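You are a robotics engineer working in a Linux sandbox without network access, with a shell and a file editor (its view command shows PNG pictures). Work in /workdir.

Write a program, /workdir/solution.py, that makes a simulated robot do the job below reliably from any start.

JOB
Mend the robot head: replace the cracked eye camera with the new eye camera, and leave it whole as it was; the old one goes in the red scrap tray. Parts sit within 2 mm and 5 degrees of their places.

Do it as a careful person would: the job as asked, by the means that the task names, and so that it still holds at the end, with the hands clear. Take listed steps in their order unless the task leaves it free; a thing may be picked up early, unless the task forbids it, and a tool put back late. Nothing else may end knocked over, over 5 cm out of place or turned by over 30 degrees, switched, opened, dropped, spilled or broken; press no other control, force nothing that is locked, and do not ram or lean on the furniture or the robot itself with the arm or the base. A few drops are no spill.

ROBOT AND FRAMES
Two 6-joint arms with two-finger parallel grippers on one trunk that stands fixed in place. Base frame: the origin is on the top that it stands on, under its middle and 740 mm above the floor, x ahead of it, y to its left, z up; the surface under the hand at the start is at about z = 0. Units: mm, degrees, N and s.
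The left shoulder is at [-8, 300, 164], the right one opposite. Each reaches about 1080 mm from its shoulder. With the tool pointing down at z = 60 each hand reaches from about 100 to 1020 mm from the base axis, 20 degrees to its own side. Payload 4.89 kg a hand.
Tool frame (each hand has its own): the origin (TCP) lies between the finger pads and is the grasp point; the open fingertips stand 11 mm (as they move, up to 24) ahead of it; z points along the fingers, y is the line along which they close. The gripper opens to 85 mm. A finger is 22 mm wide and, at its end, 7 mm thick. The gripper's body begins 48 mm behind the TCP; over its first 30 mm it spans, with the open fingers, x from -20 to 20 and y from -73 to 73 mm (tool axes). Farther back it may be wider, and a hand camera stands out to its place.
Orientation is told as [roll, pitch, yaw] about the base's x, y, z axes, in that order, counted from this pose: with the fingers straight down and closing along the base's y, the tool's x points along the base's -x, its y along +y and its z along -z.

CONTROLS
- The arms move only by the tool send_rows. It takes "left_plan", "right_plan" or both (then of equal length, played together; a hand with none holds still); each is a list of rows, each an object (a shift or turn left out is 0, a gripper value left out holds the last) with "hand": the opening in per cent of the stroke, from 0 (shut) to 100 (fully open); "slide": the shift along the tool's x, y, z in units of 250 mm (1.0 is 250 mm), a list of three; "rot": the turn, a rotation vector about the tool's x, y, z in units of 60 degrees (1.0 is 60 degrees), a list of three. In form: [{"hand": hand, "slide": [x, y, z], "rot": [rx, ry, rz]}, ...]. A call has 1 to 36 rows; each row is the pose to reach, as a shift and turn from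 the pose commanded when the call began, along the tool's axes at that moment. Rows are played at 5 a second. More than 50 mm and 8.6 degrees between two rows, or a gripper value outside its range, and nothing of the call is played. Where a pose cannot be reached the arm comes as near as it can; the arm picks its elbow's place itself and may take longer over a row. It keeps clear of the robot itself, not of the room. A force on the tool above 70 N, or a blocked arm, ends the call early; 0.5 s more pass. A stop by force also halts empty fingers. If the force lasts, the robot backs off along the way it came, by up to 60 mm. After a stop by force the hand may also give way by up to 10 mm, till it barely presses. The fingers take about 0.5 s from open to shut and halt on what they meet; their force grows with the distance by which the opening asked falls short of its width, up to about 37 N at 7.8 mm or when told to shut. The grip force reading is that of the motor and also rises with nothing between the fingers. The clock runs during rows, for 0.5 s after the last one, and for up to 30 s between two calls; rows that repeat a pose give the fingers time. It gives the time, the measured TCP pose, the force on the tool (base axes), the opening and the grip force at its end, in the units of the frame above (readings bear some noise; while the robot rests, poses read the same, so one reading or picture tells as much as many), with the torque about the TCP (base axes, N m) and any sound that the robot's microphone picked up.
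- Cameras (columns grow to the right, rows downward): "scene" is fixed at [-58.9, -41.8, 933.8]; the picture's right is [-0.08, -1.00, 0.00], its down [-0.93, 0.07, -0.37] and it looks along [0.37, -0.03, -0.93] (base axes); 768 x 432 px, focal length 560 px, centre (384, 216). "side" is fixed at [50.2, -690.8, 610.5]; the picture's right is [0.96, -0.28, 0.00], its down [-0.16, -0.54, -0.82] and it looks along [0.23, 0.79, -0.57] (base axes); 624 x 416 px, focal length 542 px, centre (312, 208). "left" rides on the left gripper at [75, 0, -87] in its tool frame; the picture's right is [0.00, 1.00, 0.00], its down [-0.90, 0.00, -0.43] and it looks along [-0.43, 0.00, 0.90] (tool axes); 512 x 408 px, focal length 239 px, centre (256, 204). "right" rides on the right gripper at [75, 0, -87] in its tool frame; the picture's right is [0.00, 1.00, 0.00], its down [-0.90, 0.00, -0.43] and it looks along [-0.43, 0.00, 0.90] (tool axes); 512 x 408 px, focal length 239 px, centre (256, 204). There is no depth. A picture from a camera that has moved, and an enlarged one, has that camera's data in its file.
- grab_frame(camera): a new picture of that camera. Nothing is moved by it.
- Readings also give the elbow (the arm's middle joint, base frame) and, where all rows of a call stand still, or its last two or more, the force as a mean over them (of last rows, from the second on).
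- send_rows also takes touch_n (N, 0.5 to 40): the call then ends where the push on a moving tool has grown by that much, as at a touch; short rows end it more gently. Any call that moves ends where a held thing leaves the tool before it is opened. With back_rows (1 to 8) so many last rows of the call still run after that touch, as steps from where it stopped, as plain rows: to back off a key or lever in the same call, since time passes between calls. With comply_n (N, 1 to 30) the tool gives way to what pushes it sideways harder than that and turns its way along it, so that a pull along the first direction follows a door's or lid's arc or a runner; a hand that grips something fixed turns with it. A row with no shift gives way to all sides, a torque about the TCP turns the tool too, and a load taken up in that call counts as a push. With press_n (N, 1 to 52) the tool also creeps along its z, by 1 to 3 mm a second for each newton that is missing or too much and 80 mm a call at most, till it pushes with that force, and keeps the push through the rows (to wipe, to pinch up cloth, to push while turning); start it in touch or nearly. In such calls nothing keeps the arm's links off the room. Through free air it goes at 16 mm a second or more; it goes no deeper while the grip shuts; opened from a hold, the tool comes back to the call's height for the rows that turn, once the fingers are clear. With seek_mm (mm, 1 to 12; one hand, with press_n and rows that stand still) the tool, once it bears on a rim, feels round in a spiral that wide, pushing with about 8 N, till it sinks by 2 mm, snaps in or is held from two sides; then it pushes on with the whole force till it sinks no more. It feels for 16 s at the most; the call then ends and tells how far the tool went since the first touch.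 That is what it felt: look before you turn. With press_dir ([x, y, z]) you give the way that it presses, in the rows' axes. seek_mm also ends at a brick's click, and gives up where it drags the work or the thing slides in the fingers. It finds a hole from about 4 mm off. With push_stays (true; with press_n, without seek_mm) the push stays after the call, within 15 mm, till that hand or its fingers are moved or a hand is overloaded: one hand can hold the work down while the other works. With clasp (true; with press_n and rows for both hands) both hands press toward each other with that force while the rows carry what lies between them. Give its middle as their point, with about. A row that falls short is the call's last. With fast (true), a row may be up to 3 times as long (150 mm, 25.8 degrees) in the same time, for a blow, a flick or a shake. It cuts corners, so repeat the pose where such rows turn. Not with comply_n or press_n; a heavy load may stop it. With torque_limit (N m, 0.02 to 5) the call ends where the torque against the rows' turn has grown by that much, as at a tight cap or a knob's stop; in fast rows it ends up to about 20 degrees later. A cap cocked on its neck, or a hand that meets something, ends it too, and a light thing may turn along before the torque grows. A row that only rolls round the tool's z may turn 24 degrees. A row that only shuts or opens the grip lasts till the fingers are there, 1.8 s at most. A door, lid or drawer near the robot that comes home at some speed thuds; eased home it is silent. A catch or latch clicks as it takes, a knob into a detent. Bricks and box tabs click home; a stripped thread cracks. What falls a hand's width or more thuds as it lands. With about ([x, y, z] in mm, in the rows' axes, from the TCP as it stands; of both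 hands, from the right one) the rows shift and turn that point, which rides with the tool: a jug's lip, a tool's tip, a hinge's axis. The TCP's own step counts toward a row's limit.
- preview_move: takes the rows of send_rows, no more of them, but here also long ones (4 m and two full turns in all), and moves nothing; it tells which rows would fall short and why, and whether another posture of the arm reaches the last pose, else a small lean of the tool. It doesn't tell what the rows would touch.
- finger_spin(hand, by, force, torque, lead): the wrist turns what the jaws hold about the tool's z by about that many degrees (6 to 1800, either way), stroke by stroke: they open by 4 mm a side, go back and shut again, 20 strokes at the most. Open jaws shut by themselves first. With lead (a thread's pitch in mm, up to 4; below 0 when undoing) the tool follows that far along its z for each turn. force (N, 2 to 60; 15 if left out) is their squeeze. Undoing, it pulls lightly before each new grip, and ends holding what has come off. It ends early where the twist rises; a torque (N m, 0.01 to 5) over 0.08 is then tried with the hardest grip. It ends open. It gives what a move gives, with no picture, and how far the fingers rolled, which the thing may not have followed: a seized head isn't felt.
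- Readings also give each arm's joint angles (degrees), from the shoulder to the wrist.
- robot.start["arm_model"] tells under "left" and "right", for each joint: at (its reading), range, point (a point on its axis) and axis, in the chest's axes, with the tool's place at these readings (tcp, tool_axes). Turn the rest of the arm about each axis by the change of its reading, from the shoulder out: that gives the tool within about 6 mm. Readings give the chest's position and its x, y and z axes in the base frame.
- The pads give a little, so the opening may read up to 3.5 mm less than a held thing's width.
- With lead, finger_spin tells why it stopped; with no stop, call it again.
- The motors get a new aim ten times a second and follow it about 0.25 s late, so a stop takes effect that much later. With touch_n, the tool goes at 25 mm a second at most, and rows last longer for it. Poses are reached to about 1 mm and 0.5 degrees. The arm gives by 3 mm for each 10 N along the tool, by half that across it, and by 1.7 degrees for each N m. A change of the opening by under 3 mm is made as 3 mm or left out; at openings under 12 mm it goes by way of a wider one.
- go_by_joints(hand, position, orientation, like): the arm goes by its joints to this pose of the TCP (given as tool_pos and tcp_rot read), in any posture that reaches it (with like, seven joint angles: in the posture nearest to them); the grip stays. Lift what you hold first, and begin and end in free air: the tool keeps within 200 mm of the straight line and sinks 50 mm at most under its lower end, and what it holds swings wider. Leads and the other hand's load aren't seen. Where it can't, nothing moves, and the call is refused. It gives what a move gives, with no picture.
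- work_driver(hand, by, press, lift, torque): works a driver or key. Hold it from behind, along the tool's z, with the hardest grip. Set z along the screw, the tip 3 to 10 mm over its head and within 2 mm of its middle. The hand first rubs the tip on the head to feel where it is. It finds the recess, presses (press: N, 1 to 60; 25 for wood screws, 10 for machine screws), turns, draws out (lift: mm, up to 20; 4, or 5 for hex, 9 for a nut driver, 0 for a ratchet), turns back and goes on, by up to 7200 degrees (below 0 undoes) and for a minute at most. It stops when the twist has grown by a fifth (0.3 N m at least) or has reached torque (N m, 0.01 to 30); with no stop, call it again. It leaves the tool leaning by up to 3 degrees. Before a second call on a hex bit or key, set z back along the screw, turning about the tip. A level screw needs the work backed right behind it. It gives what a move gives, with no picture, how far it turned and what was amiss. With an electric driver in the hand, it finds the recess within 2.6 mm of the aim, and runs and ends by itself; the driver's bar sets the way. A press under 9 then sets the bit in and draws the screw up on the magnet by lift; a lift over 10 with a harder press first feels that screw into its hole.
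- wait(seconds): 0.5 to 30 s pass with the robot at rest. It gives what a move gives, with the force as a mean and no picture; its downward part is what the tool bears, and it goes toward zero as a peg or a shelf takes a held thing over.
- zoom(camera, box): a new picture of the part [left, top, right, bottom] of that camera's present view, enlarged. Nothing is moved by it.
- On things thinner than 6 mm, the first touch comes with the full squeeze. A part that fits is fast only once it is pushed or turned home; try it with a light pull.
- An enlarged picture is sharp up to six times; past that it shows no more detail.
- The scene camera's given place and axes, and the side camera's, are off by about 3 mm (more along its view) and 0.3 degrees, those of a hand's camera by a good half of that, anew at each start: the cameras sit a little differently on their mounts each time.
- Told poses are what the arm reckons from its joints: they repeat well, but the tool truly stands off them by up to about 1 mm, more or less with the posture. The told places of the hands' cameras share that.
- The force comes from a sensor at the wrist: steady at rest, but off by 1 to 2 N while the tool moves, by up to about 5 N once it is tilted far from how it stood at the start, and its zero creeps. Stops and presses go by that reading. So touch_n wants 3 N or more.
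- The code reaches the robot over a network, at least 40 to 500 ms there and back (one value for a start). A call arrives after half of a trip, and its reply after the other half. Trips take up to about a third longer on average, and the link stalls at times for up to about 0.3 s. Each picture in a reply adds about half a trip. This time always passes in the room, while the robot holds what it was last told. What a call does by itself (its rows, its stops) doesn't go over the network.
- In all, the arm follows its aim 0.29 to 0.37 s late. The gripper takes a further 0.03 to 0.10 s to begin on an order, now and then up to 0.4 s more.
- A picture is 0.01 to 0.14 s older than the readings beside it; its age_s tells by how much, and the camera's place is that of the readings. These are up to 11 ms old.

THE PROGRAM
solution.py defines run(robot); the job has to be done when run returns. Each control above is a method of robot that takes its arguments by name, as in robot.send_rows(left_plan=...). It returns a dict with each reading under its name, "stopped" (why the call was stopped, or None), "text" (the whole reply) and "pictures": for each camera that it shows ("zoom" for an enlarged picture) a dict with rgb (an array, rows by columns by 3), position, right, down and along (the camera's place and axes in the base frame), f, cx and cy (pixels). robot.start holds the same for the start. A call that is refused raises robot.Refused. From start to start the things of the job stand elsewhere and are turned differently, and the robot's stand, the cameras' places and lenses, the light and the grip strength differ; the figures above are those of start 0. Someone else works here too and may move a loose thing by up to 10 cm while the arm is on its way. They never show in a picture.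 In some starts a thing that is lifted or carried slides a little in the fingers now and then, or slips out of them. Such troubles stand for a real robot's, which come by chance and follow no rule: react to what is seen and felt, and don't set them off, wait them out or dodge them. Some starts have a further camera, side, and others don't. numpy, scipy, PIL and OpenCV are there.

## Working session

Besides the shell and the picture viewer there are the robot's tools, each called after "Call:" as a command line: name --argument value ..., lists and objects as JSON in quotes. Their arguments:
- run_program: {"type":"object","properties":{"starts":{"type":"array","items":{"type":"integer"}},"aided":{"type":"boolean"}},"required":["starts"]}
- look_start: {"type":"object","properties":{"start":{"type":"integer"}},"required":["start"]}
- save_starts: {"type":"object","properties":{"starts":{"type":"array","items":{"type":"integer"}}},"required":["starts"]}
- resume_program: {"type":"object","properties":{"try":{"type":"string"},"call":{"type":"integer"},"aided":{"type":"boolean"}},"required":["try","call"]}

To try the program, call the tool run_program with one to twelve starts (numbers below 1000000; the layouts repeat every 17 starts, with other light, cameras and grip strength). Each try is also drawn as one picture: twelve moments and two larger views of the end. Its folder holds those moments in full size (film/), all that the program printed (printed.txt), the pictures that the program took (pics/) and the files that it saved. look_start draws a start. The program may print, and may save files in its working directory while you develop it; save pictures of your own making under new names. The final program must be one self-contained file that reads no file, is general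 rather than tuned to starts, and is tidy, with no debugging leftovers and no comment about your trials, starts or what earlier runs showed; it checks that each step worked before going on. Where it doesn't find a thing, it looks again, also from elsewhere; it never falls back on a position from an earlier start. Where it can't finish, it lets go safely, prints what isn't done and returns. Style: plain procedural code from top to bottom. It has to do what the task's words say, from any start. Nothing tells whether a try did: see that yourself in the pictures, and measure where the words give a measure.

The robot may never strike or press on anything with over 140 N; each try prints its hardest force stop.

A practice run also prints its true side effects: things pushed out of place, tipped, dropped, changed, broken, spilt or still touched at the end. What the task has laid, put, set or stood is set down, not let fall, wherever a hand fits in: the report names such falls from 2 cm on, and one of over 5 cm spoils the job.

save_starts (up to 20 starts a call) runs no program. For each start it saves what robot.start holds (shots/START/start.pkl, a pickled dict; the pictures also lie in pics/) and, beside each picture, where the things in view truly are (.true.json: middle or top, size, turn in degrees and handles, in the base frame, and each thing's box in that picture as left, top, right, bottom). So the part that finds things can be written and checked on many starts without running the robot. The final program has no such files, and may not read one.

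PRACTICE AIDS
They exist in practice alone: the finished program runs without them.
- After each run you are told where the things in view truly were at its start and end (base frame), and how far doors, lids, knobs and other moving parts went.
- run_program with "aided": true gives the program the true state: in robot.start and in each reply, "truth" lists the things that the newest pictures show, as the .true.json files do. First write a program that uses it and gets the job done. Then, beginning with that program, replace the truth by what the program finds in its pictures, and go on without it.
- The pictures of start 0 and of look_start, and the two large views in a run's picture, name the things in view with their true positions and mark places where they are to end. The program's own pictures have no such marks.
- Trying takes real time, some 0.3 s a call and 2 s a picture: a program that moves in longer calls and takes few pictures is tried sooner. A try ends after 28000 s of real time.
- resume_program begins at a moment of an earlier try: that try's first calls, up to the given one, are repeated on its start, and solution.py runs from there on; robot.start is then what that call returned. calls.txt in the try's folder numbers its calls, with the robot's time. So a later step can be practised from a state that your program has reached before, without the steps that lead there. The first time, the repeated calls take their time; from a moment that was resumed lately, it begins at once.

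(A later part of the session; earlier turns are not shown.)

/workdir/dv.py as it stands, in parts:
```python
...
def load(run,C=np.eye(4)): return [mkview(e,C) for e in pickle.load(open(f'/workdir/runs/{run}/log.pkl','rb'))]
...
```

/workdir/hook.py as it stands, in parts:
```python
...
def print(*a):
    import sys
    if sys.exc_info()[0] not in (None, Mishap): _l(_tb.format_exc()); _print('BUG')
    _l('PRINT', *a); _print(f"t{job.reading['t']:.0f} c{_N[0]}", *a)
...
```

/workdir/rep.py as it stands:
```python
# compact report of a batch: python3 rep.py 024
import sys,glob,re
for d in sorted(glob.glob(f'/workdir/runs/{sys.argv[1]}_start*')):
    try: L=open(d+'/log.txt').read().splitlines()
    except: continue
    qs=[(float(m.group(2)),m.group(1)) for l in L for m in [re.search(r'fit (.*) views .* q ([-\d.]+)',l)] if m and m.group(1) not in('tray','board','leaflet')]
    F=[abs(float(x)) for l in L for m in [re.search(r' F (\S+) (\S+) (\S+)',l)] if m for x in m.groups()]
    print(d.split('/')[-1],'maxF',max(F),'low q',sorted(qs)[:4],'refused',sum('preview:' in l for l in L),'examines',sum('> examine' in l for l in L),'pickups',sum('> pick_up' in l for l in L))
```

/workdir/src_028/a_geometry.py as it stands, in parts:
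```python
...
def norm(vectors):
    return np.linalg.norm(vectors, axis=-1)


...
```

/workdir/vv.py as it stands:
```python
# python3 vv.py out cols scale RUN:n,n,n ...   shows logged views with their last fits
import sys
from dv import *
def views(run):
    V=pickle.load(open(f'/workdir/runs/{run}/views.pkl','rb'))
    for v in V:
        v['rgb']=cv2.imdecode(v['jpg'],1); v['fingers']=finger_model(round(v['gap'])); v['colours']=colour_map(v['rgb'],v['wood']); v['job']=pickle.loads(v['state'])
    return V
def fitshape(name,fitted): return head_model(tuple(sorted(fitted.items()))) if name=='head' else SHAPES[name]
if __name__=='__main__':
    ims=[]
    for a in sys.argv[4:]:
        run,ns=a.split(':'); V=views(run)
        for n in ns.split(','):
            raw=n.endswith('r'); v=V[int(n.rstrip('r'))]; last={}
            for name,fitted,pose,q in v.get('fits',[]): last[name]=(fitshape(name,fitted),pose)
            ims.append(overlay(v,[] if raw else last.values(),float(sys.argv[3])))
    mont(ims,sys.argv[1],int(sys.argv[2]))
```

Call:
run_program --starts '[68,69,70,71,72,73]' --aided true

```text
start 68: the program ran to its end; ended at 888 s after 901 calls; force stops 0; side effects: none; picture: runs/030_start68/film.png
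truly, at the start (base frame, mm): robot head middle [233.0, -79.0, 56.0], turned -137.0 degrees; skull cap middle [248.0, -96.0, 101.0], turned -137.0 degrees; eye camera middle [241.0, -56.0, 89.0], turned -137.0 degrees; eye camera middle [221.0, -233.0, 14.0], turned 172.0 degrees; pointed ear middle [288.0, -89.0, 127.0], turned -137.0 degrees; pointed ear middle [239.0, -134.0, 127.0], turned -137.0 degrees; head scrap top [284.0, 137.0, 4.0], turned -87.0 degrees; head leaflet middle [583.0, -33.0, 133.0], turned -82.0 degrees; spare eye board middle [283.0, -278.0, 14.0], turned -98.0 degrees; red scrap tray middle [284.0, 137.0, 14.0], turned -87.0 degrees
truly, at the end (base frame, mm): robot head middle [233.0, -79.0, 56.0], turned -137.0 degrees; skull cap middle [325.0, -475.0, 29.0], turned -140.0 degrees; eye camera middle [241.0, -56.0, 89.0], turned -137.0 degrees; eye camera middle [405.0, -278.0, 12.0], turned -86.0 degrees; pointed ear middle [384.0, -15.0, 27.0], turned -140.0 degrees; pointed ear middle [394.0, -155.0, 27.0], turned -180.0 degrees; cracked eye camera middle [286.0, 138.0, 19.0], turned 100.0 degrees; head scrap top [284.0, 137.0, 4.0], turned -87.0 degrees; spare eye board middle [283.0, -278.0, 14.0], turned -98.0 degrees; red scrap tray middle [284.0, 137.0, 14.0], turned -87.0 degrees; head leaflet middle [583.0, -33.0, 133.0], turned -82.0 degrees
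t65 c66 Trouble: the new eye slipped out of the fingers.
t205 c180 DROP right ear 327.2 -59.5 183.2
t209 c182 Trouble: the right ear slipped out of the fingers.
t285 c252 DROP cap 241.1 -86.2 189.7
t289 c254 Trouble: the cap slipped out of the fingers.
t370 c328 DROP cracked eye 214.7 -89.3 133.1
t373 c330 Trouble: the cracked eye slipped out of the fingers.
t438 c392 Trouble: the cracked eye did not stay where it was set down.
t512 c476 Trouble: the cracked eye is not to be seen.
t585 c560 Trouble: the cracked eye is not to be seen.
t657 c644 Trouble: the cracked eye is not to be seen.
t731 c728 Trouble: the cracked eye is not to be seen.
t804 c812 Trouble: the cracked eye is not to be seen.
t878 c896 Trouble: the cracked eye is not to be seen.
t878 c896 Not done: put the cracked eye in the tray; plug the new eye in; put the cap on; put the right ear on; put the left ear on; see that the cracked eye is still in the tray.
calls 901 views 196 real 1130s

start 69: the program ran to its end; ended at 564 s after 494 calls; force stops 0; side effects: none; picture: runs/030_start69/film.png
truly, at the start (base frame, mm): robot head middle [174.0, -3.0, 56.0], turned -105.0 degrees; skull cap middle [196.0, -9.0, 101.0], turned -105.0 degrees; eye camera middle [192.0, -218.0, 23.0], turned -139.0 degrees; pointed ear middle [226.0, 17.0, 127.0], turned -105.0 degrees; pointed ear middle [209.0, -47.0, 127.0], turned -105.0 degrees; cracked eye camera middle [158.0, -21.0, 89.0], turned -105.0 degrees; head scrap top [246.0, 233.0, 4.0], turned -121.0 degrees; head leaflet middle [545.0, 61.0, 133.0], turned -87.0 degrees; red scrap tray middle [246.0, 233.0, 14.0], turned -121.0 degrees; spare eye board middle [227.0, -175.0, 14.0], turned -118.0 degrees; motor card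 board middle [540.0, 240.0, 614.0], turned -90.0 degrees
truly, at the end (base frame, mm): robot head middle [174.0, -3.0, 56.0], turned -105.0 degrees; skull cap middle [197.0, -9.0, 101.0], turned -105.0 degrees; eye camera middle [158.0, -21.0, 89.0], turned -105.0 degrees; pointed ear middle [226.0, 17.0, 127.0], turned -105.0 degrees; pointed ear middle [209.0, -47.0, 127.0], turned -105.0 degrees; cracked eye camera middle [256.0, 232.0, 16.0], turned 80.0 degrees; head scrap top [246.0, 233.0, 4.0], turned -121.0 degrees; spare eye board middle [227.0, -175.0, 14.0], turned -118.0 degrees; head leaflet middle [552.0, 61.0, 133.0], turned -87.0 degrees; red scrap tray middle [246.0, 233.0, 14.0], turned -121.0 degrees; motor card board middle [540.0, 240.0, 614.0], turned -90.0 degrees
t192 c154 DROP cap 184.2 -5.1 162.6
t195 c156 Trouble: the cap slipped out of the fingers.
t234 c193 DROP cap 184.3 -5.0 160.1
t237 c195 Trouble: the cap slipped out of the fingers.
t320 c274 DROP cracked eye 232.7 175.8 162.5
t322 c276 Trouble: the cracked eye slipped out of the fingers.
t558 c489 The head is mended and the cracked eye is in the tray.
calls 494 views 95 real 773s

start 70: the program ran to its end; ended at 600 s after 457 calls; force stops 0; side effects: none; picture: runs/030_start70/film.png
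truly, at the start (base frame, mm): robot head middle [265.0, -45.0, 56.0], turned -116.0 degrees; skull cap middle [286.0, -55.0, 101.0], turned -116.0 degrees; eye camera middle [265.0, -21.0, 89.0], turned -116.0 degrees; eye camera middle [223.0, -304.0, 23.0], turned 72.0 degrees; pointed ear middle [320.0, -35.0, 127.0], turned -116.0 degrees; pointed ear middle [291.0, -94.0, 127.0], turned -116.0 degrees; cracked eye camera middle [246.0, -58.0, 89.0], turned -116.0 degrees; head scrap top [220.0, 160.0, 4.0], turned -84.0 degrees; head leaflet middle [532.0, -27.0, 133.0], turned -79.0 degrees; red scrap tray middle [220.0, 160.0, 14.0], turned -84.0 degrees; spare eye board middle [206.0, -352.0, 14.0], turned -104.0 degrees
truly, at the end (base frame, mm): robot head middle [265.0, -45.0, 56.0], turned -116.0 degrees; skull cap middle [286.0, -55.0, 101.0], turned -116.0 degrees; eye camera middle [265.0, -21.0, 89.0], turned -116.0 degrees; eye camera middle [246.0, -59.0, 89.0], turned -116.0 degrees; pointed ear middle [320.0, -35.0, 127.0], turned -117.0 degrees; pointed ear middle [291.0, -94.0, 127.0], turned -116.0 degrees; cracked eye camera middle [203.0, 163.0, 16.0], turned -100.0 degrees; head scrap top [220.0, 160.0, 4.0], turned -84.0 degrees; spare eye board middle [206.0, -352.0, 14.0], turned -104.0 degrees; red scrap tray middle [220.0, 160.0, 14.0], turned -84.0 degrees; head leaflet middle [532.0, -27.0, 133.0], turned -79.0 degrees
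t233 c174 DROP cap 275.3 -49.5 158.2
t236 c176 Trouble: the cap slipped out of the fingers.
t281 c213 DROP cap 274.6 -50.1 160.1
t284 c215 Trouble: the cap slipped out of the fingers.
t594 c452 The head is mended and the cracked eye is in the tray.
calls 457 views 95 real 772s

start 71: the program ran to its end; ended at 690 s after 468 calls; force stops 0; side effects: none; picture: runs/030_start71/film.png
truly, at the start (base frame, mm): robot head middle [248.0, -67.0, 56.0], turned -45.0 degrees; skull cap middle [265.0, -51.0, 101.0], turned -45.0 degrees; eye camera middle [226.0, -60.0, 89.0], turned -45.0 degrees; eye camera middle [203.0, -220.0, 15.0], turned -163.0 degrees; pointed ear middle [257.0, -12.0, 127.0], turned -45.0 degrees; pointed ear middle [304.0, -58.0, 127.0], turned -45.0 degrees; cracked eye camera middle [256.0, -89.0, 89.0], turned -45.0 degrees; head scrap top [244.0, 135.0, 4.0], turned -94.0 degrees; purple motor card middle [532.0, 159.0, 635.0], turned -90.0 degrees; purple motor card middle [532.0, 103.0, 635.0], turned -90.0 degrees; purple motor card middle [532.0, 215.0, 635.0], turned -90.0 degrees; motor card board middle [590.0, 190.0, 614.0], turned -90.0 degrees; spare eye board middle [283.0, -244.0, 14.0], turned -89.0 degrees; purple motor card middle [532.0, 271.0, 635.0], turned -90.0 degrees; orange clamp bar middle [598.0, 190.0, 623.0], turned -90.0 degrees; head leaflet middle [587.0, -121.0, 133.0], turned -78.0 degrees
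truly, at the end (base frame, mm): robot head middle [248.0, -67.0, 56.0], turned -45.0 degrees; skull cap middle [265.0, -50.0, 101.0], turned -45.0 degrees; eye camera middle [226.0, -60.0, 89.0], turned -45.0 degrees; eye camera middle [256.0, -89.0, 89.0], turned -45.0 degrees; pointed ear middle [257.0, -12.0, 127.0], turned 136.0 degrees; pointed ear middle [304.0, -58.0, 127.0], turned -44.0 degrees; cracked eye camera middle [239.0, 127.0, 16.0], turned -40.0 degrees; head scrap top [244.0, 135.0, 4.0], turned -94.0 degrees; spare eye board middle [283.0, -244.0, 14.0], turned -89.0 degrees; red scrap tray middle [244.0, 135.0, 14.0], turned -94.0 degrees; head leaflet middle [587.0, -121.0, 133.0], turned -78.0 degrees; purple motor card middle [532.0, 271.0, 635.0], turned -90.0 degrees; motor card board middle [590.0, 190.0, 614.0], turned -90.0 degrees; purple motor card middle [532.0, 215.0, 635.0], turned -90.0 degrees; orange clamp bar middle [598.0, 190.0, 623.0], turned -90.0 degrees; purple motor card middle [532.0, 159.0, 635.0], turned -90.0 degrees
t104 c79 DROP new eye 395.1 -114.5 65.0
t107 c81 Trouble: the new eye slipped out of the fingers.
t282 c196 DROP right ear 405.0 -74.9 49.8
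t328 c226 DROP cap 255.9 -58.9 181.2
t332 c228 Trouble: the cap slipped out of the fingers.
t682 c463 The head is mended and the cracked eye is in the tray.
calls 468 views 91 real 854s

start 72: the program ran to its end; ended at 754 s after 497 calls; force stops 0; side effects: none; picture: runs/030_start72/film.png
truly, at the start (base frame, mm): robot head middle [213.0, -54.0, 56.0], turned -61.0 degrees; skull cap middle [233.0, -43.0, 101.0], turned -61.0 degrees; eye camera middle [193.0, -41.0, 89.0], turned -61.0 degrees; eye camera middle [198.0, -292.0, 23.0], turned 51.0 degrees; pointed ear middle [236.0, -3.0, 127.0], turned -61.0 degrees; pointed ear middle [269.0, -61.0, 127.0], turned -61.0 degrees; cracked eye camera middle [214.0, -78.0, 89.0], turned -61.0 degrees; head scrap top [203.0, 149.0, 4.0], turned -90.0 degrees; head leaflet middle [544.0, -207.0, 133.0], turned -81.0 degrees; spare eye board middle [238.0, -290.0, 14.0], turned -87.0 degrees; motor card board middle [540.0, 140.0, 614.0], turned -90.0 degrees; green blade fuse middle [478.0, -256.0, 628.0], turned -90.0 degrees; orange clamp bar middle [548.0, 140.0, 623.0], turned -90.0 degrees; leg controller chassis middle [540.0, -100.0, 645.0], turned 0.0 degrees; red blade fuse middle [478.0, -312.0, 628.0], turned -90.0 degrees; purple motor card middle [482.0, 221.0, 635.0], turned -90.0 degrees
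truly, at the end (base frame, mm): robot head middle [213.0, -54.0, 56.0], turned -61.0 degrees; skull cap middle [234.0, -43.0, 101.0], turned -61.0 degrees; eye camera middle [193.0, -41.0, 89.0], turned -61.0 degrees; eye camera middle [214.0, -77.0, 89.0], turned -61.0 degrees; pointed ear middle [236.0, -3.0, 127.0], turned -61.0 degrees; pointed ear middle [269.0, -61.0, 127.0], turned -60.0 degrees; cracked eye camera middle [194.0, 143.0, 16.0], turned -60.0 degrees; head scrap top [203.0, 149.0, 4.0], turned -90.0 degrees; spare eye board middle [238.0, -290.0, 14.0], turned -87.0 degrees; head leaflet middle [544.0, -207.0, 133.0], turned -81.0 degrees; red scrap tray middle [203.0, 149.0, 14.0], turned -90.0 degrees; purple motor card middle [482.0, 221.0, 635.0], turned -90.0 degrees; motor card board middle [540.0, 140.0, 614.0], turned -90.0 degrees; purple motor card middle [482.0, 165.0, 635.0], turned -90.0 degrees; orange clamp bar middle [548.0, 140.0, 623.0], turned -90.0 degrees; green blade fuse middle [478.0, -256.0, 628.0], turned -90.0 degrees
t84 c60 DROP new eye 298.7 -200.3 92.6
t88 c62 Trouble: the new eye slipped out of the fingers.
t203 c126 DROP new eye 352.0 -158.2 44.9
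t207 c128 Trouble: the new eye slipped out of the fingers.
t367 c232 DROP left ear 365.4 15.1 173.0
t371 c234 Trouble: the left ear slipped out of the fingers.
t747 c492 The head is mended and the cracked eye is in the tray.
calls 497 views 100 real 935s

start 73: the program ran to its end; ended at 572 s after 523 calls; force stops 0; side effects: none; picture: runs/030_start73/film.png
truly, at the start (base frame, mm): robot head middle [255.0, -108.0, 56.0], turned -159.0 degrees; skull cap middle [264.0, -129.0, 101.0], turned -159.0 degrees; eye camera middle [271.0, -90.0, 89.0], turned -159.0 degrees; eye camera middle [182.0, -321.0, 23.0], turned -155.0 degrees; pointed ear middle [302.0, -138.0, 127.0], turned -159.0 degrees; pointed ear middle [241.0, -162.0, 127.0], turned -159.0 degrees; cracked eye camera middle [232.0, -105.0, 89.0], turned -159.0 degrees; head scrap top [205.0, 128.0, 4.0], turned -100.0 degrees; head leaflet middle [524.0, -111.0, 133.0], turned -83.0 degrees; red scrap tray middle [205.0, 128.0, 14.0], turned -100.0 degrees; spare eye board middle [230.0, -311.0, 14.0], turned -79.0 degrees; motor card board middle [540.0, 140.0, 614.0], turned -90.0 degrees; purple motor card middle [482.0, 109.0, 635.0], turned -90.0 degrees; purple motor card middle [482.0, 165.0, 635.0], turned -90.0 degrees; orange clamp bar middle [548.0, 140.0, 623.0], turned -90.0 degrees; purple motor card middle [482.0, 221.0, 635.0], turned -90.0 degrees
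truly, at the end (base frame, mm): robot head middle [255.0, -108.0, 56.0], turned -159.0 degrees; skull cap middle [264.0, -129.0, 101.0], turned -158.0 degrees; eye camera middle [271.0, -90.0, 89.0], turned -159.0 degrees; eye camera middle [232.0, -105.0, 89.0], turned -159.0 degrees; pointed ear middle [302.0, -138.0, 127.0], turned -159.0 degrees; pointed ear middle [241.0, -162.0, 127.0], turned -159.0 degrees; cracked eye camera middle [199.0, 144.0, 16.0], turned -160.0 degrees; head scrap top [205.0, 128.0, 4.0], turned -100.0 degrees; spare eye board middle [230.0, -311.0, 14.0], turned -79.0 degrees; head leaflet middle [524.0, -111.0, 133.0], turned -83.0 degrees; red scrap tray middle [205.0, 128.0, 14.0], turned -100.0 degrees; purple motor card middle [482.0, 221.0, 635.0], turned -90.0 degrees; motor card board middle [540.0, 140.0, 614.0], turned -90.0 degrees; purple motor card middle [482.0, 165.0, 635.0], turned -90.0 degrees; orange clamp bar middle [548.0, 140.0, 623.0], turned -90.0 degrees; purple motor card middle [482.0, 109.0, 635.0], turned -90.0 degrees
t227 c218 DROP cap 270.9 -175.9 189.6
t230 c220 Trouble: the cap slipped out of the fingers.
t410 c375 DROP cap 258.9 -117.9 179.3
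t413 c377 Trouble: the cap slipped out of the fingers.
t567 c518 The head is mended and the cracked eye is in the tray.
calls 523 views 98 real 768s
```

```bash
cd /workdir && python3 rep.py 030
```

```text
030_start68 maxF 7.9 low q [(0.16, 'cracked eye'), (0.16, 'cracked eye'), (0.17, 'cracked eye'), (0.19, 'cracked eye')] refused 6 examines 18 pickups 5
030_start69 maxF 19.6 low q [(0.76, 'cracked eye'), (0.79, 'cracked eye'), (0.8, 'cracked eye'), (0.81, 'head')] refused 14 examines 4 pickups 8
030_start70 maxF 16.0 low q [(0.4, 'cracked eye'), (0.76, 'head'), (0.79, 'head'), (0.8, 'head')] refused 0 examines 4 pickups 8
030_start71 maxF 17.9 low q [(0.07, 'left ear'), (0.79, 'head'), (0.84, 'cracked eye'), (0.84, 'head')] refused 18 examines 4 pickups 7
030_start72 maxF 16.4 low q [(0.77, 'head'), (0.79, 'new eye'), (0.8, 'cracked eye'), (0.82, 'cracked eye')] refused 0 examines 4 pickups 9
030_start73 maxF 17.1 low q [(0.29, 'cracked eye'), (0.68, 'head'), (0.71, 'head'), (0.79, 'cracked eye')] refused 36 examines 4 pickups 8
```

```bash
cd /workdir && awk -F'[][]' '{split($2,a," "); if (a[1]>=373 && a[1]<=515) print}' runs/030_start68/log.txt | grep -E "grip|grasp|PRINT|> |eye|stray" | cut -c1-200; grep -E "fit leaflet" runs/030_start69/log.txt | cut -c1-140
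```

```text
[373 c330] PRINT Trouble: the cracked eye slipped out of the fingers.
[373 c330] > recover
[375 c333] > survey
[382 c345]   fit head views [62, 63, 64] q 0.79 -> 250.9 -95.1 -0.1 0.4 0.2 -137.4 moved 1.3 0.4
[382 c345]   fit tray views [62, 63, 64] q 0.78 -> 286.8 138.7 -1.6 0.2 -0.4 92.7 moved 1.6 0.5
[382 c345]   fit board views [62, 63, 64] q 0.81 -> 284.5 -276.9 -2.4 0.2 -0.0 -98.7 moved 2.4 0.2
[382 c345]   fit leaflet views [62, 63, 64] q 0.87 -> 590.5 -34.8 0.1 -0.0 -0.5 -83.3 moved 0.2 0.5
[382 c345] > locate cracked eye
[382 c345]   stray ['175.0 75.0 10.9 s0.40', '305.0 -425.0 10.9 s0.26', '311.9 -501.4 50.2 s0.18', '335.0 -405.0 10.9 s0.13']
[382 c345] > examine cracked eye
[392 c357]   fit cracked eye views [65, 66, 67] q 0.84 -> 171.1 71.4 9.2 -90.9 0.5 97.1 moved 0.0 0.0
[392 c357] > pick_up cracked eye
[392 c358]   grasp cracked eye use 2 width 24 gap 35 in part -0.0 -17.6 0.0 90.0 -90.0 0.0 lean 1
[402 c362]   fit cracked eye views [68] q 0.80 -> 170.6 70.9 8.7 -91.2 0.3 97.3 moved 0.9 0.4
[411 c368]   grip cracked eye view 69 use 2 0.1 -18.4 -0.9 -168.0 -89.6 -102.0
[411 c369] > set_down
[419 c374]   grip cracked eye view 71 use 2 0.1 -16.6 1.4 -1.9 -86.5 91.9
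[428 c379]   fit cracked eye views [72] q 0.69 -> 283.6 138.6 13.9 -88.7 -0.0 99.6 moved 0.9 1.3
[428 c379] > examine cracked eye
[438 c392]   fit tray views [73, 74, 75] q 0.89 -> 285.3 138.5 -0.3 0.0 -0.0 92.9 moved 1.5 0.2
[438 c392]   fit cracked eye views [73, 74, 75] q 0.70 -> 283.3 139.2 12.8 -89.6 0.7 99.7 moved 0.0 0.0
[438 c392] PRINT Trouble: the cracked eye did not stay where it was set down.
[438 c392] > recover
[444 c395] > survey
[451 c407]   fit head views [76, 77, 78] q 0.76 -> 250.7 -95.4 0.2 0.4 0.1 -137.2 moved 0.4 0.4
[451 c407]   fit tray views [76, 77, 78] q 0.76 -> 286.2 138.5 -1.4 0.1 -0.5 92.6 moved 1.7 0.6
[451 c407]   fit board views [76, 77, 78] q 0.78 -> 284.5 -277.0 -2.2 0.2 0.2 -98.7 moved 2.2 0.3
[451 c407]   fit leaflet views [76, 77, 78] q 0.83 -> 590.4 -35.1 0.1 -0.0 -0.5 -83.3 moved 0.3 0.5
[451 c407] > locate cracked eye
[451 c407]   stray ['284.7 139.5 13.6 s0.40', '305.0 -425.0 10.9 s0.27', '314.1 -506.4 50.3 s0.19', '335.0 -405.0 10.9 s0.13', '211.8 -30.9 22.2 s0.08']
[451 c407] > examine cracked eye
[462 c419]   fit tray views [79, 80, 81] q 0.87 -> 285.5 139.7 -0.3 -0.0 -0.0 92.4 moved 1.5 0.2
[462 c419]   fit cracked eye views [79, 80, 81] q 0.69 -> 283.2 139.1 13.3 -91.2 0.0 99.4 moved 0.0 0.0
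[478 c435]   stray ['285.6 158.1 14.6 s0.15']
[478 c435] > survey
[486 c447]   fit head views [86, 87, 88] q 0.77 -> 250.8 -95.1 0.0 0.3 0.1 -137.2 moved 0.4 0.3
[486 c447]   fit tray views [86, 87, 88] q 0.75 -> 286.8 138.6 -1.2 0.3 -0.5 93.0 moved 2.1 0.8
[486 c447]   fit board views [86, 87, 88] q 0.80 -> 284.6 -276.8 -2.6 0.4 0.2 -98.5 moved 2.6 0.4
[486 c447]   fit leaflet views [86, 87, 88] q 0.86 -> 589.9 -34.5 0.6 -0.1 -0.3 -83.1 moved 1.0 0.4
[503 c464]   fit head views [86, 87, 88, 89, 90, 91, 92] q 0.78 -> 250.5 -94.5 0.4 0.5 0.3 -137.4 moved 0.7 0.6
[503 c464]   fit tray views [86, 87, 88, 89, 90, 91, 92] q 0.74 -> 286.8 138.2 -0.7 -0.3 -0.3 91.7 moved 0.8 1.3
[503 c464]   fit board views [86, 87, 88, 89, 90, 91, 92] q 0.81 -> 284.4 -276.5 -2.0 0.0 0.3 -98.4 moved 2.0 0.4
[503 c464]   fit leaflet views [86, 87, 88, 89, 90, 91, 92] q 0.83 -> 589.7 -35.2 -0.6 -0.8 -0.6 -83.1 moved 1.0 1.0
[503 c464]   stray ['285.0 145.0 10.9 s0.44', '314.1 -506.4 50.3 s0.30', '305.0 -425.0 10.9 s0.12']
[503 c464] > examine cracked eye
[512 c476]   fit cracked eye views [93, 94, 95] q 0.19 -> 321.6 -515.0 47.3 -80.1 -6.4 -151.2 moved 0.0 0.0
[512 c476] PRINT Trouble: the cracked eye is not to be seen.
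[512 c476] > recover
[13 c14]   fit leaflet views [0, 1, 2] q 0.91 -> 545.6 63.6 1.8 -0.5 0.3 -86.3 moved 10.6 3.0
[204 c171]   fit leaflet views [30, 31, 32] q 0.91 -> 545.1 64.1 2.3 -0.6 0.1 -86.4 moved 2.4 0.6
[245 c210]   fit leaflet views [37, 38, 39] q 0.91 -> 545.2 64.2 2.4 -0.6 0.1 -86.4 moved 2.4 0.6
[330 c291]   fit leaflet views [53, 54, 55] q 0.91 -> 545.2 64.3 2.3 -0.6 0.2 -86.3 moved 2.3 0.6
```

```bash
cd /workdir && cat t8.py; python3 t8.py 030_start68:72,73,74,75; sed -n '1,/^def likeness/p' src/d_colours.py
```

```text
from vv import *
PAL=np.array([[190,160,110],[0,200,0],[220,0,0],[255,140,0],[255,230,0],[0,80,255],[0,0,0],[255,255,255],[110,110,110],[255,0,255]],np.uint8)
if __name__=='__main__':
  ims=[]
  for a in sys.argv[1:]:
    run,ns=a.split(':'); V=views(run)
    for n in ns.split(','):
        v=V[int(n)]; last={}
        for name,fitted,pose,q in v.get('fits',[]): last[name]=(fitshape(name,fitted),pose)
        last.pop('tray',None)
        ims+= [cv2.resize(overlay(v,last.values(),1),None,fx=.6,fy=.6), cv2.resize(PAL[v['colours']],None,fx=.6,fy=.6)]
  mont(ims,'m1.png',6)
# ---------------------------------------------------------------- finding by colours

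# How well a colour of the picture (columns) agrees with a colour of a shape (rows).
AGREEMENT = np.array([
    # wood green red orange gold blue dark light dim unseen
    [1.0, -1.0, -1.0, -1.0, -1.0, -1.0, -1.0, -1.0, -1.0, 0.0],  # wood
    [-1.0, 1.0, -1.0, -1.0, -1.0, 0.0, -0.3, -0.5, -0.3, 0.0],  # green
    [-1.0, -1.0, 1.0, 0.3, -1.0, -1.0, -0.7, -0.2, -0.4, 0.0],  # red
    [-1.0, -1.0, 0.5, 1.5, 0.5, -1.0, -0.7, -0.7, -0.7, 0.0],  # orange
    [-0.8, -1.0, -1.0, 0.5, 2.0, -1.0, 0.1, -0.5, -0.2, 0.0],  # gold
    [-0.7, -0.5, -1.0, -1.0, -1.0, 2.0, -0.3, 0.3, 0.0, 0.0],  # blue
    [-1.0, -1.0, -0.5, -0.5, -0.5, -0.2, 1.0, -0.5, 0.8, 0.0],  # dark
    [-1.0, -1.0, -1.0, -0.5, -1.0, -0.5, -0.7, 1.0, 0.6, 0.0],  # light
    [-1.0, -1.0, -1.0, -0.5, -1.0, -0.5, 0.7, 0.7, 0.7, 0.0],  # dim
], np.float32)
# The same where a known thing lies behind: the column is 10 times that thing's colour plus the picture's.
# A colour that the known thing accounts for never speaks for the shape.
GAIN = np.where(AGREEMENT[None] > 0.5, -1.0 * (AGREEMENT[:, None] < 0), AGREEMENT[:, None]).reshape(9, -1)
DICE = np.random.default_rng(0)


def colour_map(rgb, wood):
    """Each pixel's colour, judged against the colour of the table."""
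    tone = np.log((cv2.GaussianBlur(rgb.astype(np.float32), (0, 0), 0.9) + 8) / (wood + 8))
    red, blue, light = tone[..., 0] - tone[..., 1], tone[..., 2] - tone[..., 1], tone.mean(2)
    grey = (blue > 0.13) | (light < -0.95)
    rules = [(RED, (red > 0.45) & (blue > 0.03)), (ORANGE, (red > 0.28) & (blue < 0.2)),
             (GOLD, (blue < -0.19) & (red > -0.2) | (light > 0.33) & (red < -0.08) & ~grey),
             (BLUE, (red < -0.42) & (blue > 0.3)), (GREEN, red < -0.12 - 0.75 * blue.clip(0)),
             (DARK, grey & (light < -0.55)), (DIM, grey & (light < -0.25)), (LIGHT, grey)]
    return np.select([rule for _, rule in rules], [colour for colour, _ in rules], WOOD).astype(np.uint8)


def painted(view, shown, last=None):
    """The colour map that the things shown alone would give; solids of the colour last are not covered by others."""
    colours = np.full(view['colours'].shape, WOOD, np.uint8)
    bodies = [(apply(pose, body['corners']), body['colour']) for shape, pose in shown for body in shape['solids']]
    for corners, colour in sorted(bodies, key=lambda body: (body[1] == last, body[0][:, 2].max())):
        depth = apply(inverse(view['camera']), corners)[:, 2] - 10
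        ahead, behind = corners[depth > 0], corners[depth <= 0]
        share = depth[depth > 0, None] / (depth[depth > 0, None] - depth[depth <= 0])
        cuts = (ahead[:, None] + share[..., None] * (behind - ahead[:, None])).reshape(-1, 3)
        if len(ahead):
            pixels = project(view, np.vstack([ahead, cuts]))[0].clip(-30000, 30000)
            cv2.fillConvexPoly(colours, cv2.convexHull(pixels.astype(np.int32)), colour)
    return colours


def grown(mask, margin):
    return cv2.dilate(mask.astype(np.uint8), np.ones((2 * margin + 1,) * 2, np.uint8)) > 0


def colours_without(view, others, margin=2):
    """The view's colour map with the fingers and the other things left out, and a border round it."""
    cover = grown(painted(view, [(view['fingers'], view['tool']), *others]) != WOOD, margin)
    return np.pad(np.where(cover, UNSEEN, view['colours']), 1, constant_values=UNSEEN)


def colours_at(colours, pixels):
    """Reads a colour map that has a border."""
    columns, rows = np.moveaxis((pixels + 1).clip(0, np.array(colours.shape[::-1]) - 1).astype(int), -1, 0)
    return colours[rows, columns]


def agreement(shape, poses, views, maps, numbers, table=AGREEMENT):
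    """For many poses at once, how well the given skin points agree with the colour maps."""
    skin, normals = shape['skin'][numbers].astype(np.float32), shape['normals'][numbers].astype(np.float32)
    score = 0
    for view, colours in zip(views, maps):
        local = (inverse(view['camera']) @ poses).astype(np.float32)
        points = skin @ local[:, :3, :3].transpose(0, 2, 1) + local[:, None, :3, 3]
        toward = -np.einsum('mji,mj->mi', local[:, :3, :3], unit(local[:, :3, 3]))
        pixels = points[..., :2] * (view['f'] / points[..., 2:].clip(1)) + view['centre'].astype(np.float32)
        match = table[shape['colours'][numbers], colours_at(colours, pixels)]
        score += ((toward @ normals.T).clip(0) * match).mean(1)
    return score


def likeness(shape, pose, views, others=(), shown=0.0):
```

View /workdir/m1.png

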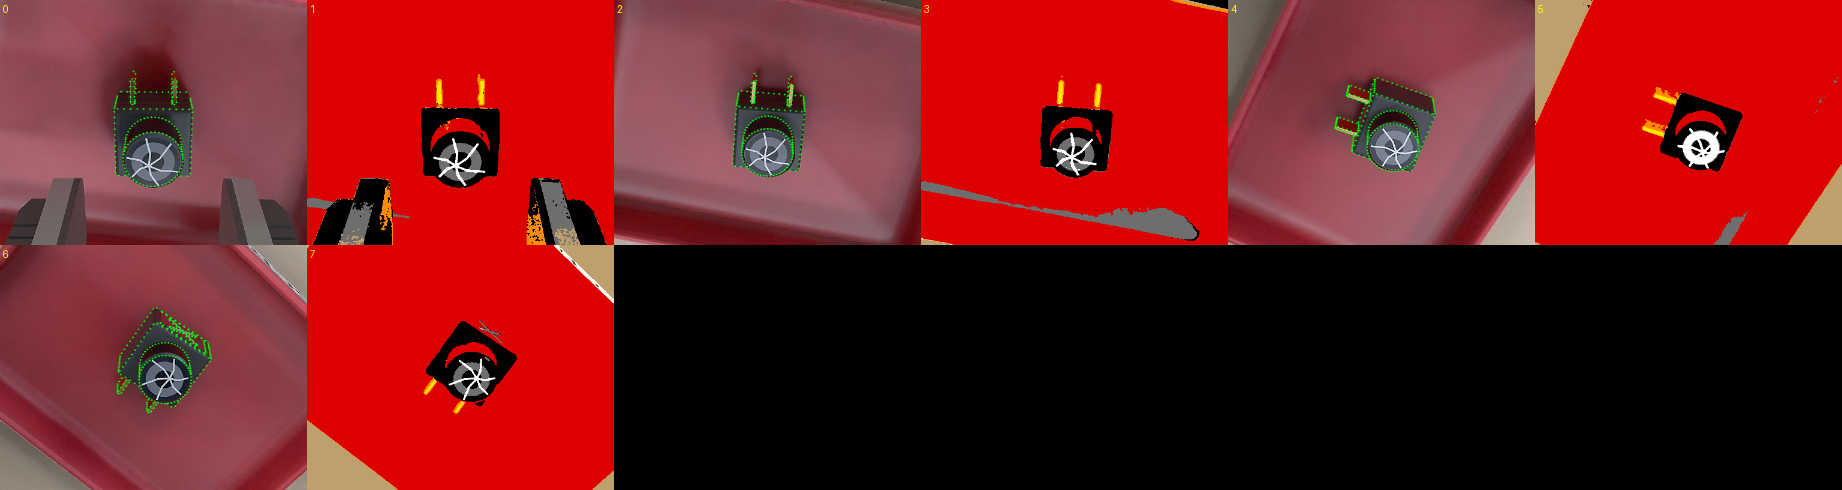

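```bash
cd /workdir && cat > t32.py <<'E'
import pickle,sys,glob
import numpy as np
for d in sorted(sum((glob.glob(f'runs/{a}*') for a in sys.argv[1:]),[])):
    try: V=pickle.load(open(d+'/views.pkl','rb'))
    except Exception: continue
    last={}
    for n,v in enumerate(V):
        for t in v.get('truth') or []:
            if t['name'] in('head leaflet','red scrap tray','spare eye board','robot head'):
                c=np.array(t['centre'])
                if t['name'] in last and np.linalg.norm(c-last[t['name']][0])>1.9: print(d,t['name'],'moved',c-last[t['name']][0],'between calls',last[t['name']][1],v['call'])
                last[t['name']]=(c,v['call'])
E
python3 t32.py 024 025 026 027 028 029 030
```

```text
runs/030_start69 head leaflet moved [7. 0. 0.] between calls 336 341
```

```bash
cd /workdir && awk -F'[][]' '{split($2,a," c"); if (a[2]>=326 && a[2]<=348) print}' runs/030_start69/log.txt | cut -c1-250
```

```text
[360 c326]    preview: right hand would fall short: row 18, 19, 20, 21, 22, 23, 24, 25, 26, 27 (row 18: the arm would meet the other arm; short
[360 c327]    preview: right hand would fall short: row 30, 31, 32, 33, 34 (row 30: the arm would meet the other arm; short by 62.0 mm and 0.0 
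[360 c328]    preview: right hand would fall short: row 30, 31, 32, 33, 34 (row 30: the arm would meet the other arm; short by 57.0 mm and 6.0 
[360 c329] > set_down
[365 c331]    play n3  {'touch_n': 10} to 115.2 142.5 93.3 -0.2 -38.0 154.5 err -0.1 -0.0 0.2 0.3d F -0.4 -2.1 -0.5 T 0.26 0.05 -0.11 gap 23.9/None 33.6N
[371 c332]    play n17  {'touch_n': 10} to 219.1 208.1 93.3 32.3 26.7 40.8 err -0.1 0.1 0.0 0.1d F -0.7 -1.5 0.4 T 0.15 -0.07 -0.04 gap 23.9/None 33.4N
[373 c333]    play n7  {'touch_n': 10} to 255.8 231.3 93.3 0.1 42.4 -9.9 err 0.5 -0.3 -0.1 0.2d F -0.4 -2.1 0.3 T 0.21 -0.02 -0.10 gap 23.9/None 33.6N
[375 c334]    play n2  {'touch_n': 7} to 255.8 231.3 68.3 0.1 42.4 -9.9 err 0.5 -0.2 -0.4 0.1d F 0.0 -2.6 0.5 T 0.27 0.00 -0.15 gap 23.9/None 33.8N
[375 c336]   grip cracked eye view 62 use 1 -0.1 -19.7 9.0 0.4 55.6 -89.5
[378 c337]    play n3  {'touch_n': 7} to 257.7 231.0 43.3 0.4 55.6 -9.5 err 0.5 0.1 0.1 0.3d F -0.5 -2.0 0.5 T 0.17 -0.06 -0.10 gap 23.9/None 33.7N
[381 c338]    play n18 C {'touch_n': 3} to 257.7 231.0 27.3 0.4 55.6 -9.5 err 0.3 0.3 4.4 0.3d F -0.5 -2.7 0.9 T 0.24 0.01 -0.20 gap 23.9/None 33.6N stopped in row 14 (right hand): the force on the tool changed by as much as was asked; the
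[383 c339]    play n3 C  to 258.0 231.3 31.7 0.5 55.6 -9.7 err 0.0 0.0 0.0 0.0d F -0.3 -3.0 0.3 T 0.25 0.03 -0.22 gap 34.7/34.9 0.0N
[385 c340]    play n7   to 297.0 224.2 58.8 0.5 55.6 -9.7 err -0.2 -0.4 0.3 0.0d F -0.8 -2.6 0.3 T 0.20 -0.01 -0.22 gap 34.7/None 0.1N
[385 c341]   fit cracked eye views [63] q 0.79 -> 250.8 233.1 22.1 31.6 0.1 80.2 moved 12.3 31.6
[385 c341] > make_handy new eye
[385 c342]   grasp new eye use 0 width 24 gap 35 in part 0.0 1.5 17.5 0.0 5.0 90.0 lean 28
[385 c342] > pick_up new eye
[385 c343]   grasp new eye use 0 width 24 gap 35 in part 0.0 1.5 17.5 0.0 5.0 90.0 lean 28
[387 c345]    play n4   to 296.8 223.8 152.5 0.5 55.6 -9.7 err -0.3 0.3 -0.3 0.1d F -1.0 -2.7 0.4 T 0.22 -0.03 -0.20 gap 34.7/None 0.0N
[391 c346]    play n17   to 305.8 -98.7 152.5 -0.2 -27.7 38.8 err 0.9 0.1 0.3 0.4d F -0.5 1.5 -2.0 T -0.08 -0.16 -0.09 gap 34.7/35 0.1N
[395 c347]    play n3  {'touch_n': 7} to 305.8 -98.7 76.5 -0.2 -27.7 38.8 err 0.3 0.5 -0.2 0.4d F -0.8 0.5 -1.3 T 0.03 -0.17 -0.06 gap 34.7/35 0.0N
[395 c348]   fit new eye views [64] q 0.86 -> 329.9 -79.6 18.3 33.5 -0.1 -51.5 moved 0.4 0.8
```

```bash
cd /workdir && ls src && wc -l src/*.py && cat src/i_job.py
```

```text
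a_geometry.py
b_things.py
c_edges.py
d_colours.py
e_arm.py
f_looking.py
g_planning.py
h_handling.py
i_job.py
  173 src/a_geometry.py
  120 src/b_things.py
  118 src/c_edges.py
  199 src/d_colours.py
  296 src/e_arm.py
  303 src/f_looking.py
  217 src/g_planning.py
  198 src/h_handling.py
  203 src/i_job.py
 1827 total
# ---------------------------------------------------------------- the job


def begin(robot):
    job.robot, job.reading, job.sounds = robot, robot.start, ''
    job.camera_offset, job.wood, job.force_zero = np.eye(4), None, np.zeros(3)
    job.places, job.last_seen, job.held, job.use = {}, {}, None, MOVABLE
    job.used_spots, job.bumps, job.dropped = [], [], False
    job.fitted = {'left ear': 'left ear', 'right ear': 'right ear', 'cap': 'cap',
                  'cracked eye': 'left eye', 'sound eye': 'right eye'}
    job.seat_of = {**job.fitted, 'new eye': 'left eye'}
    job.bare, job.wall = np.zeros((2, *CELLS.shape[:2]), bool)
    job.room = np.full(job.bare.shape, 1000.0)
    reset_aim()
    park_left_arm()
    move(tool_at((SURVEYS[0][0][0], job.aim[1, 3], CEILING), 0), 85)


def take_stock():
    survey()
    calibrate()


def make_handy(part):
    """Turns a loose part, setting it down in between, until it can be taken the way it goes into its seat."""
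    for _ in range(5):
        if job.held is None:
            if grasp_for(part)[4] == READY:
                return
            pick_up(part)
        park()
    raise Mishap(f'the {part} could not be stood up')


def take_off(part):
    """Takes a part off the head and leaves it on the table, clear of the other things."""
    if part in job.fitted:
        pull_out(part)
    elif job.held is None:
        if part not in job.places:
            locate(part)
        skin = apply(job.places[part], SHAPES[part]['skin'])
        if min(distance_to(skin, *thing).min() for thing in things(part)) > 20:
            return
        pick_up(part)
    park()


def tell_eyes_apart():
    """Sees which of the two eyes in the open head is the cracked one."""
    head = job.places['head']
    travel(viewpoint(apply(head, (0, -35, 95)), heading(head) + 90, 175, 0.42))
    measure_head()
    view = look(apply(job.places['head'], (0, -35, 95)), 75)
    scores = {seat: likeness(CRACKED_EYE, job.places['head'] @ SEATS[seat], [view])
              - likeness(GOOD_EYE, job.places['head'] @ SEATS[seat], [view]) for seat in ('left eye', 'right eye')}
    sound, cracked = sorted(scores, key=scores.get)
    if scores[cracked] - scores[sound] < 0.2:
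        raise Mishap('the two eyes look alike')
    job.fitted.update({'cracked eye': cracked, 'sound eye': sound})
    job.seat_of.update({'cracked eye': cracked, 'new eye': cracked})


def in_tray(part):
    middle = apply(inverse(job.places['tray']) @ job.places[part], SHAPES[part]['middle'])
    return np.all(np.abs(middle) < (52, 37, 27))


def scrap_cracked_eye():
    part = 'cracked eye'
    if part in job.fitted:
        pull_out(part)
    elif job.held is None:
        job.places.pop(part, None)
        locate(part)
        fell, job.dropped = job.dropped, False
        if in_tray(part) and not (fell and can_take(part, job.places[part], MOVABLE)):
            return
        pick_up(part)
    offsets = sorted(itertools.product((0, -25, 25), (0, -14, 14)), key=norm)
    spots = apply(job.places['tray'], np.c_[offsets, np.full(9, 4)])
    attitudes = [attitude for attitude in ATTITUDES['eye'] if lean_of(attitude @ inverse(job.grip)) < 70]
    leaning = [attitudes[0] @ turn(*lean) for lean in (('x', 25), ('y', 25), ('y', -25), ('x', -25))]
    set_down(*plan_rest(*(rest_choices(spots, [attitude]) for attitude in attitudes + leaning)), RED)
    if not in_tray(part):
        raise Mishap('the cracked eye is not in the tray')


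def check_scrap():
    """Makes sure that the cracked eye has stayed in the tray, and else takes it there again."""
    part = 'cracked eye'
    if part not in job.places or not in_tray(part):
        return scrap_cracked_eye()
    views = look_around(job.places[part][:3, 3], 80, [205], things(part))
    if best_fit(SHAPES[part], [job.places[part]], views, NEAR_VERTICAL, (3, 2, 1.3), things(part))[1] < 0.5:
        lose_track(part)
        raise Mishap('the cracked eye is not where it was')


def install(part):
    if part in job.fitted:
        measure_head()
        return check_seat(part)
    for _ in range(3):
        if job.held and job.use == READY:
            return put_in(part)
        make_handy(part)
        pick_up(part)
    raise Mishap(f'the {part} cannot be taken the way it goes in')


def lift_hand():
    """Gets the hand up to where it is free to travel, if need be by way of a step aside."""
    steps = [(*(far * circle(2)[k]), rise) for far in (60, 130, 240) for k in range(0, 24, 3) for rise in (25, 0)]
    for step in [(0, 0, 0)] + steps:
        aside = shift(*step) @ job.aim
        above = at_height(aside, cruise_height(aside))
        middle = (*OPEN_SPACE, above[2, 3])
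        if not any(step) or way_is_clear([job.aim, aside, above], things(), 2):
            if any(reachable([aside, above, last]) for last in (frame(middle, above[:3, :3]), tool_at(middle, 20))):
                for corner in (aside, above):
                    move(corner, step=10, free=False, touch_n=15)
                return


def uncover(part):
    """Sets the cap down elsewhere if it has come to lie where the part was last seen."""
    place = job.last_seen[part]
    if job.held is None and any(distance_to([place], *cap)[0] < 20 for cap in only('cap')):
        pick_up('cap')
        job.places[part] = frame(place)
        park()
        del job.places[part]
        survey()


def recover():
    """Gets the hand up and clear after a mishap, and looks at everything anew."""
    if job.held is None and read_gap() < 5:
        set_fingers(20)
    lift_hand()
    survey()
    for part in ('cap', 'new eye', 'left ear', 'right ear'):
        if part in job.places:
            others = things(part) + carried(job.table_views[-1]['tool'])
            if likeness(SHAPES[part], job.places[part], job.table_views, others) < (-0.1 if job.held else 0.3):
                lose_track(part)
    for part in ('cap', 'new eye', 'left ear', 'right ear'):
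        if lost(part) and part in job.last_seen:
            uncover(part)
            locate(part)


def keep_trying(step, *parts, tries=8):
    """Does a step, and anew after whatever went wrong.  Tells whether it got done."""
    for attempt in range(tries):
        try:
            if attempt:
                recover()
            step(*parts)
            return True
        except Exception as trouble:
            print(f'Trouble: {trouble}.')
    return False


def put_down_here():
    """Lowers what the hand holds onto whatever lies under it, and lets go."""
    move(raised(job.aim, -job.aim[2, 3]), free=False, touch_n=4)
    let_go(job.width + 8)


def withdraw():
    """Leaves nothing in the hand, and the hand well above the table."""
    if job.held and not keep_trying(park, tries=1) and job.held:
        keep_trying(put_down_here, tries=1)
    lift_hand()
    travel(tool_at((280, -250, CEILING), 0), 85)


STEPS = [('find the head and the tray', take_stock),
         ('stand the new eye up', make_handy, 'new eye'),
         ('take the left ear off', take_off, 'left ear'),
         ('take the right ear off', take_off, 'right ear'),
         ('take the cap off', take_off, 'cap'),
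         ('find out which eye is cracked', tell_eyes_apart),
         ('put the cracked eye in the tray', scrap_cracked_eye),
         ('plug the new eye in', install, 'new eye'),
         ('put the cap on', install, 'cap'),
         ('put the right ear on', install, 'right ear'),
         ('put the left ear on', install, 'left ear'),
         ('see that the cracked eye is still in the tray', check_scrap)]


def run(robot):
    begin(robot)
    for number, (_, step, *parts) in enumerate(STEPS):
        if not keep_trying(step, *parts):
            print('Not done:', '; '.join(words for words, *_ in STEPS[number:]) + '.')
            break
    else:
        print('The head is mended and the cracked eye is in the tray.')
    keep_trying(withdraw, tries=1)
```

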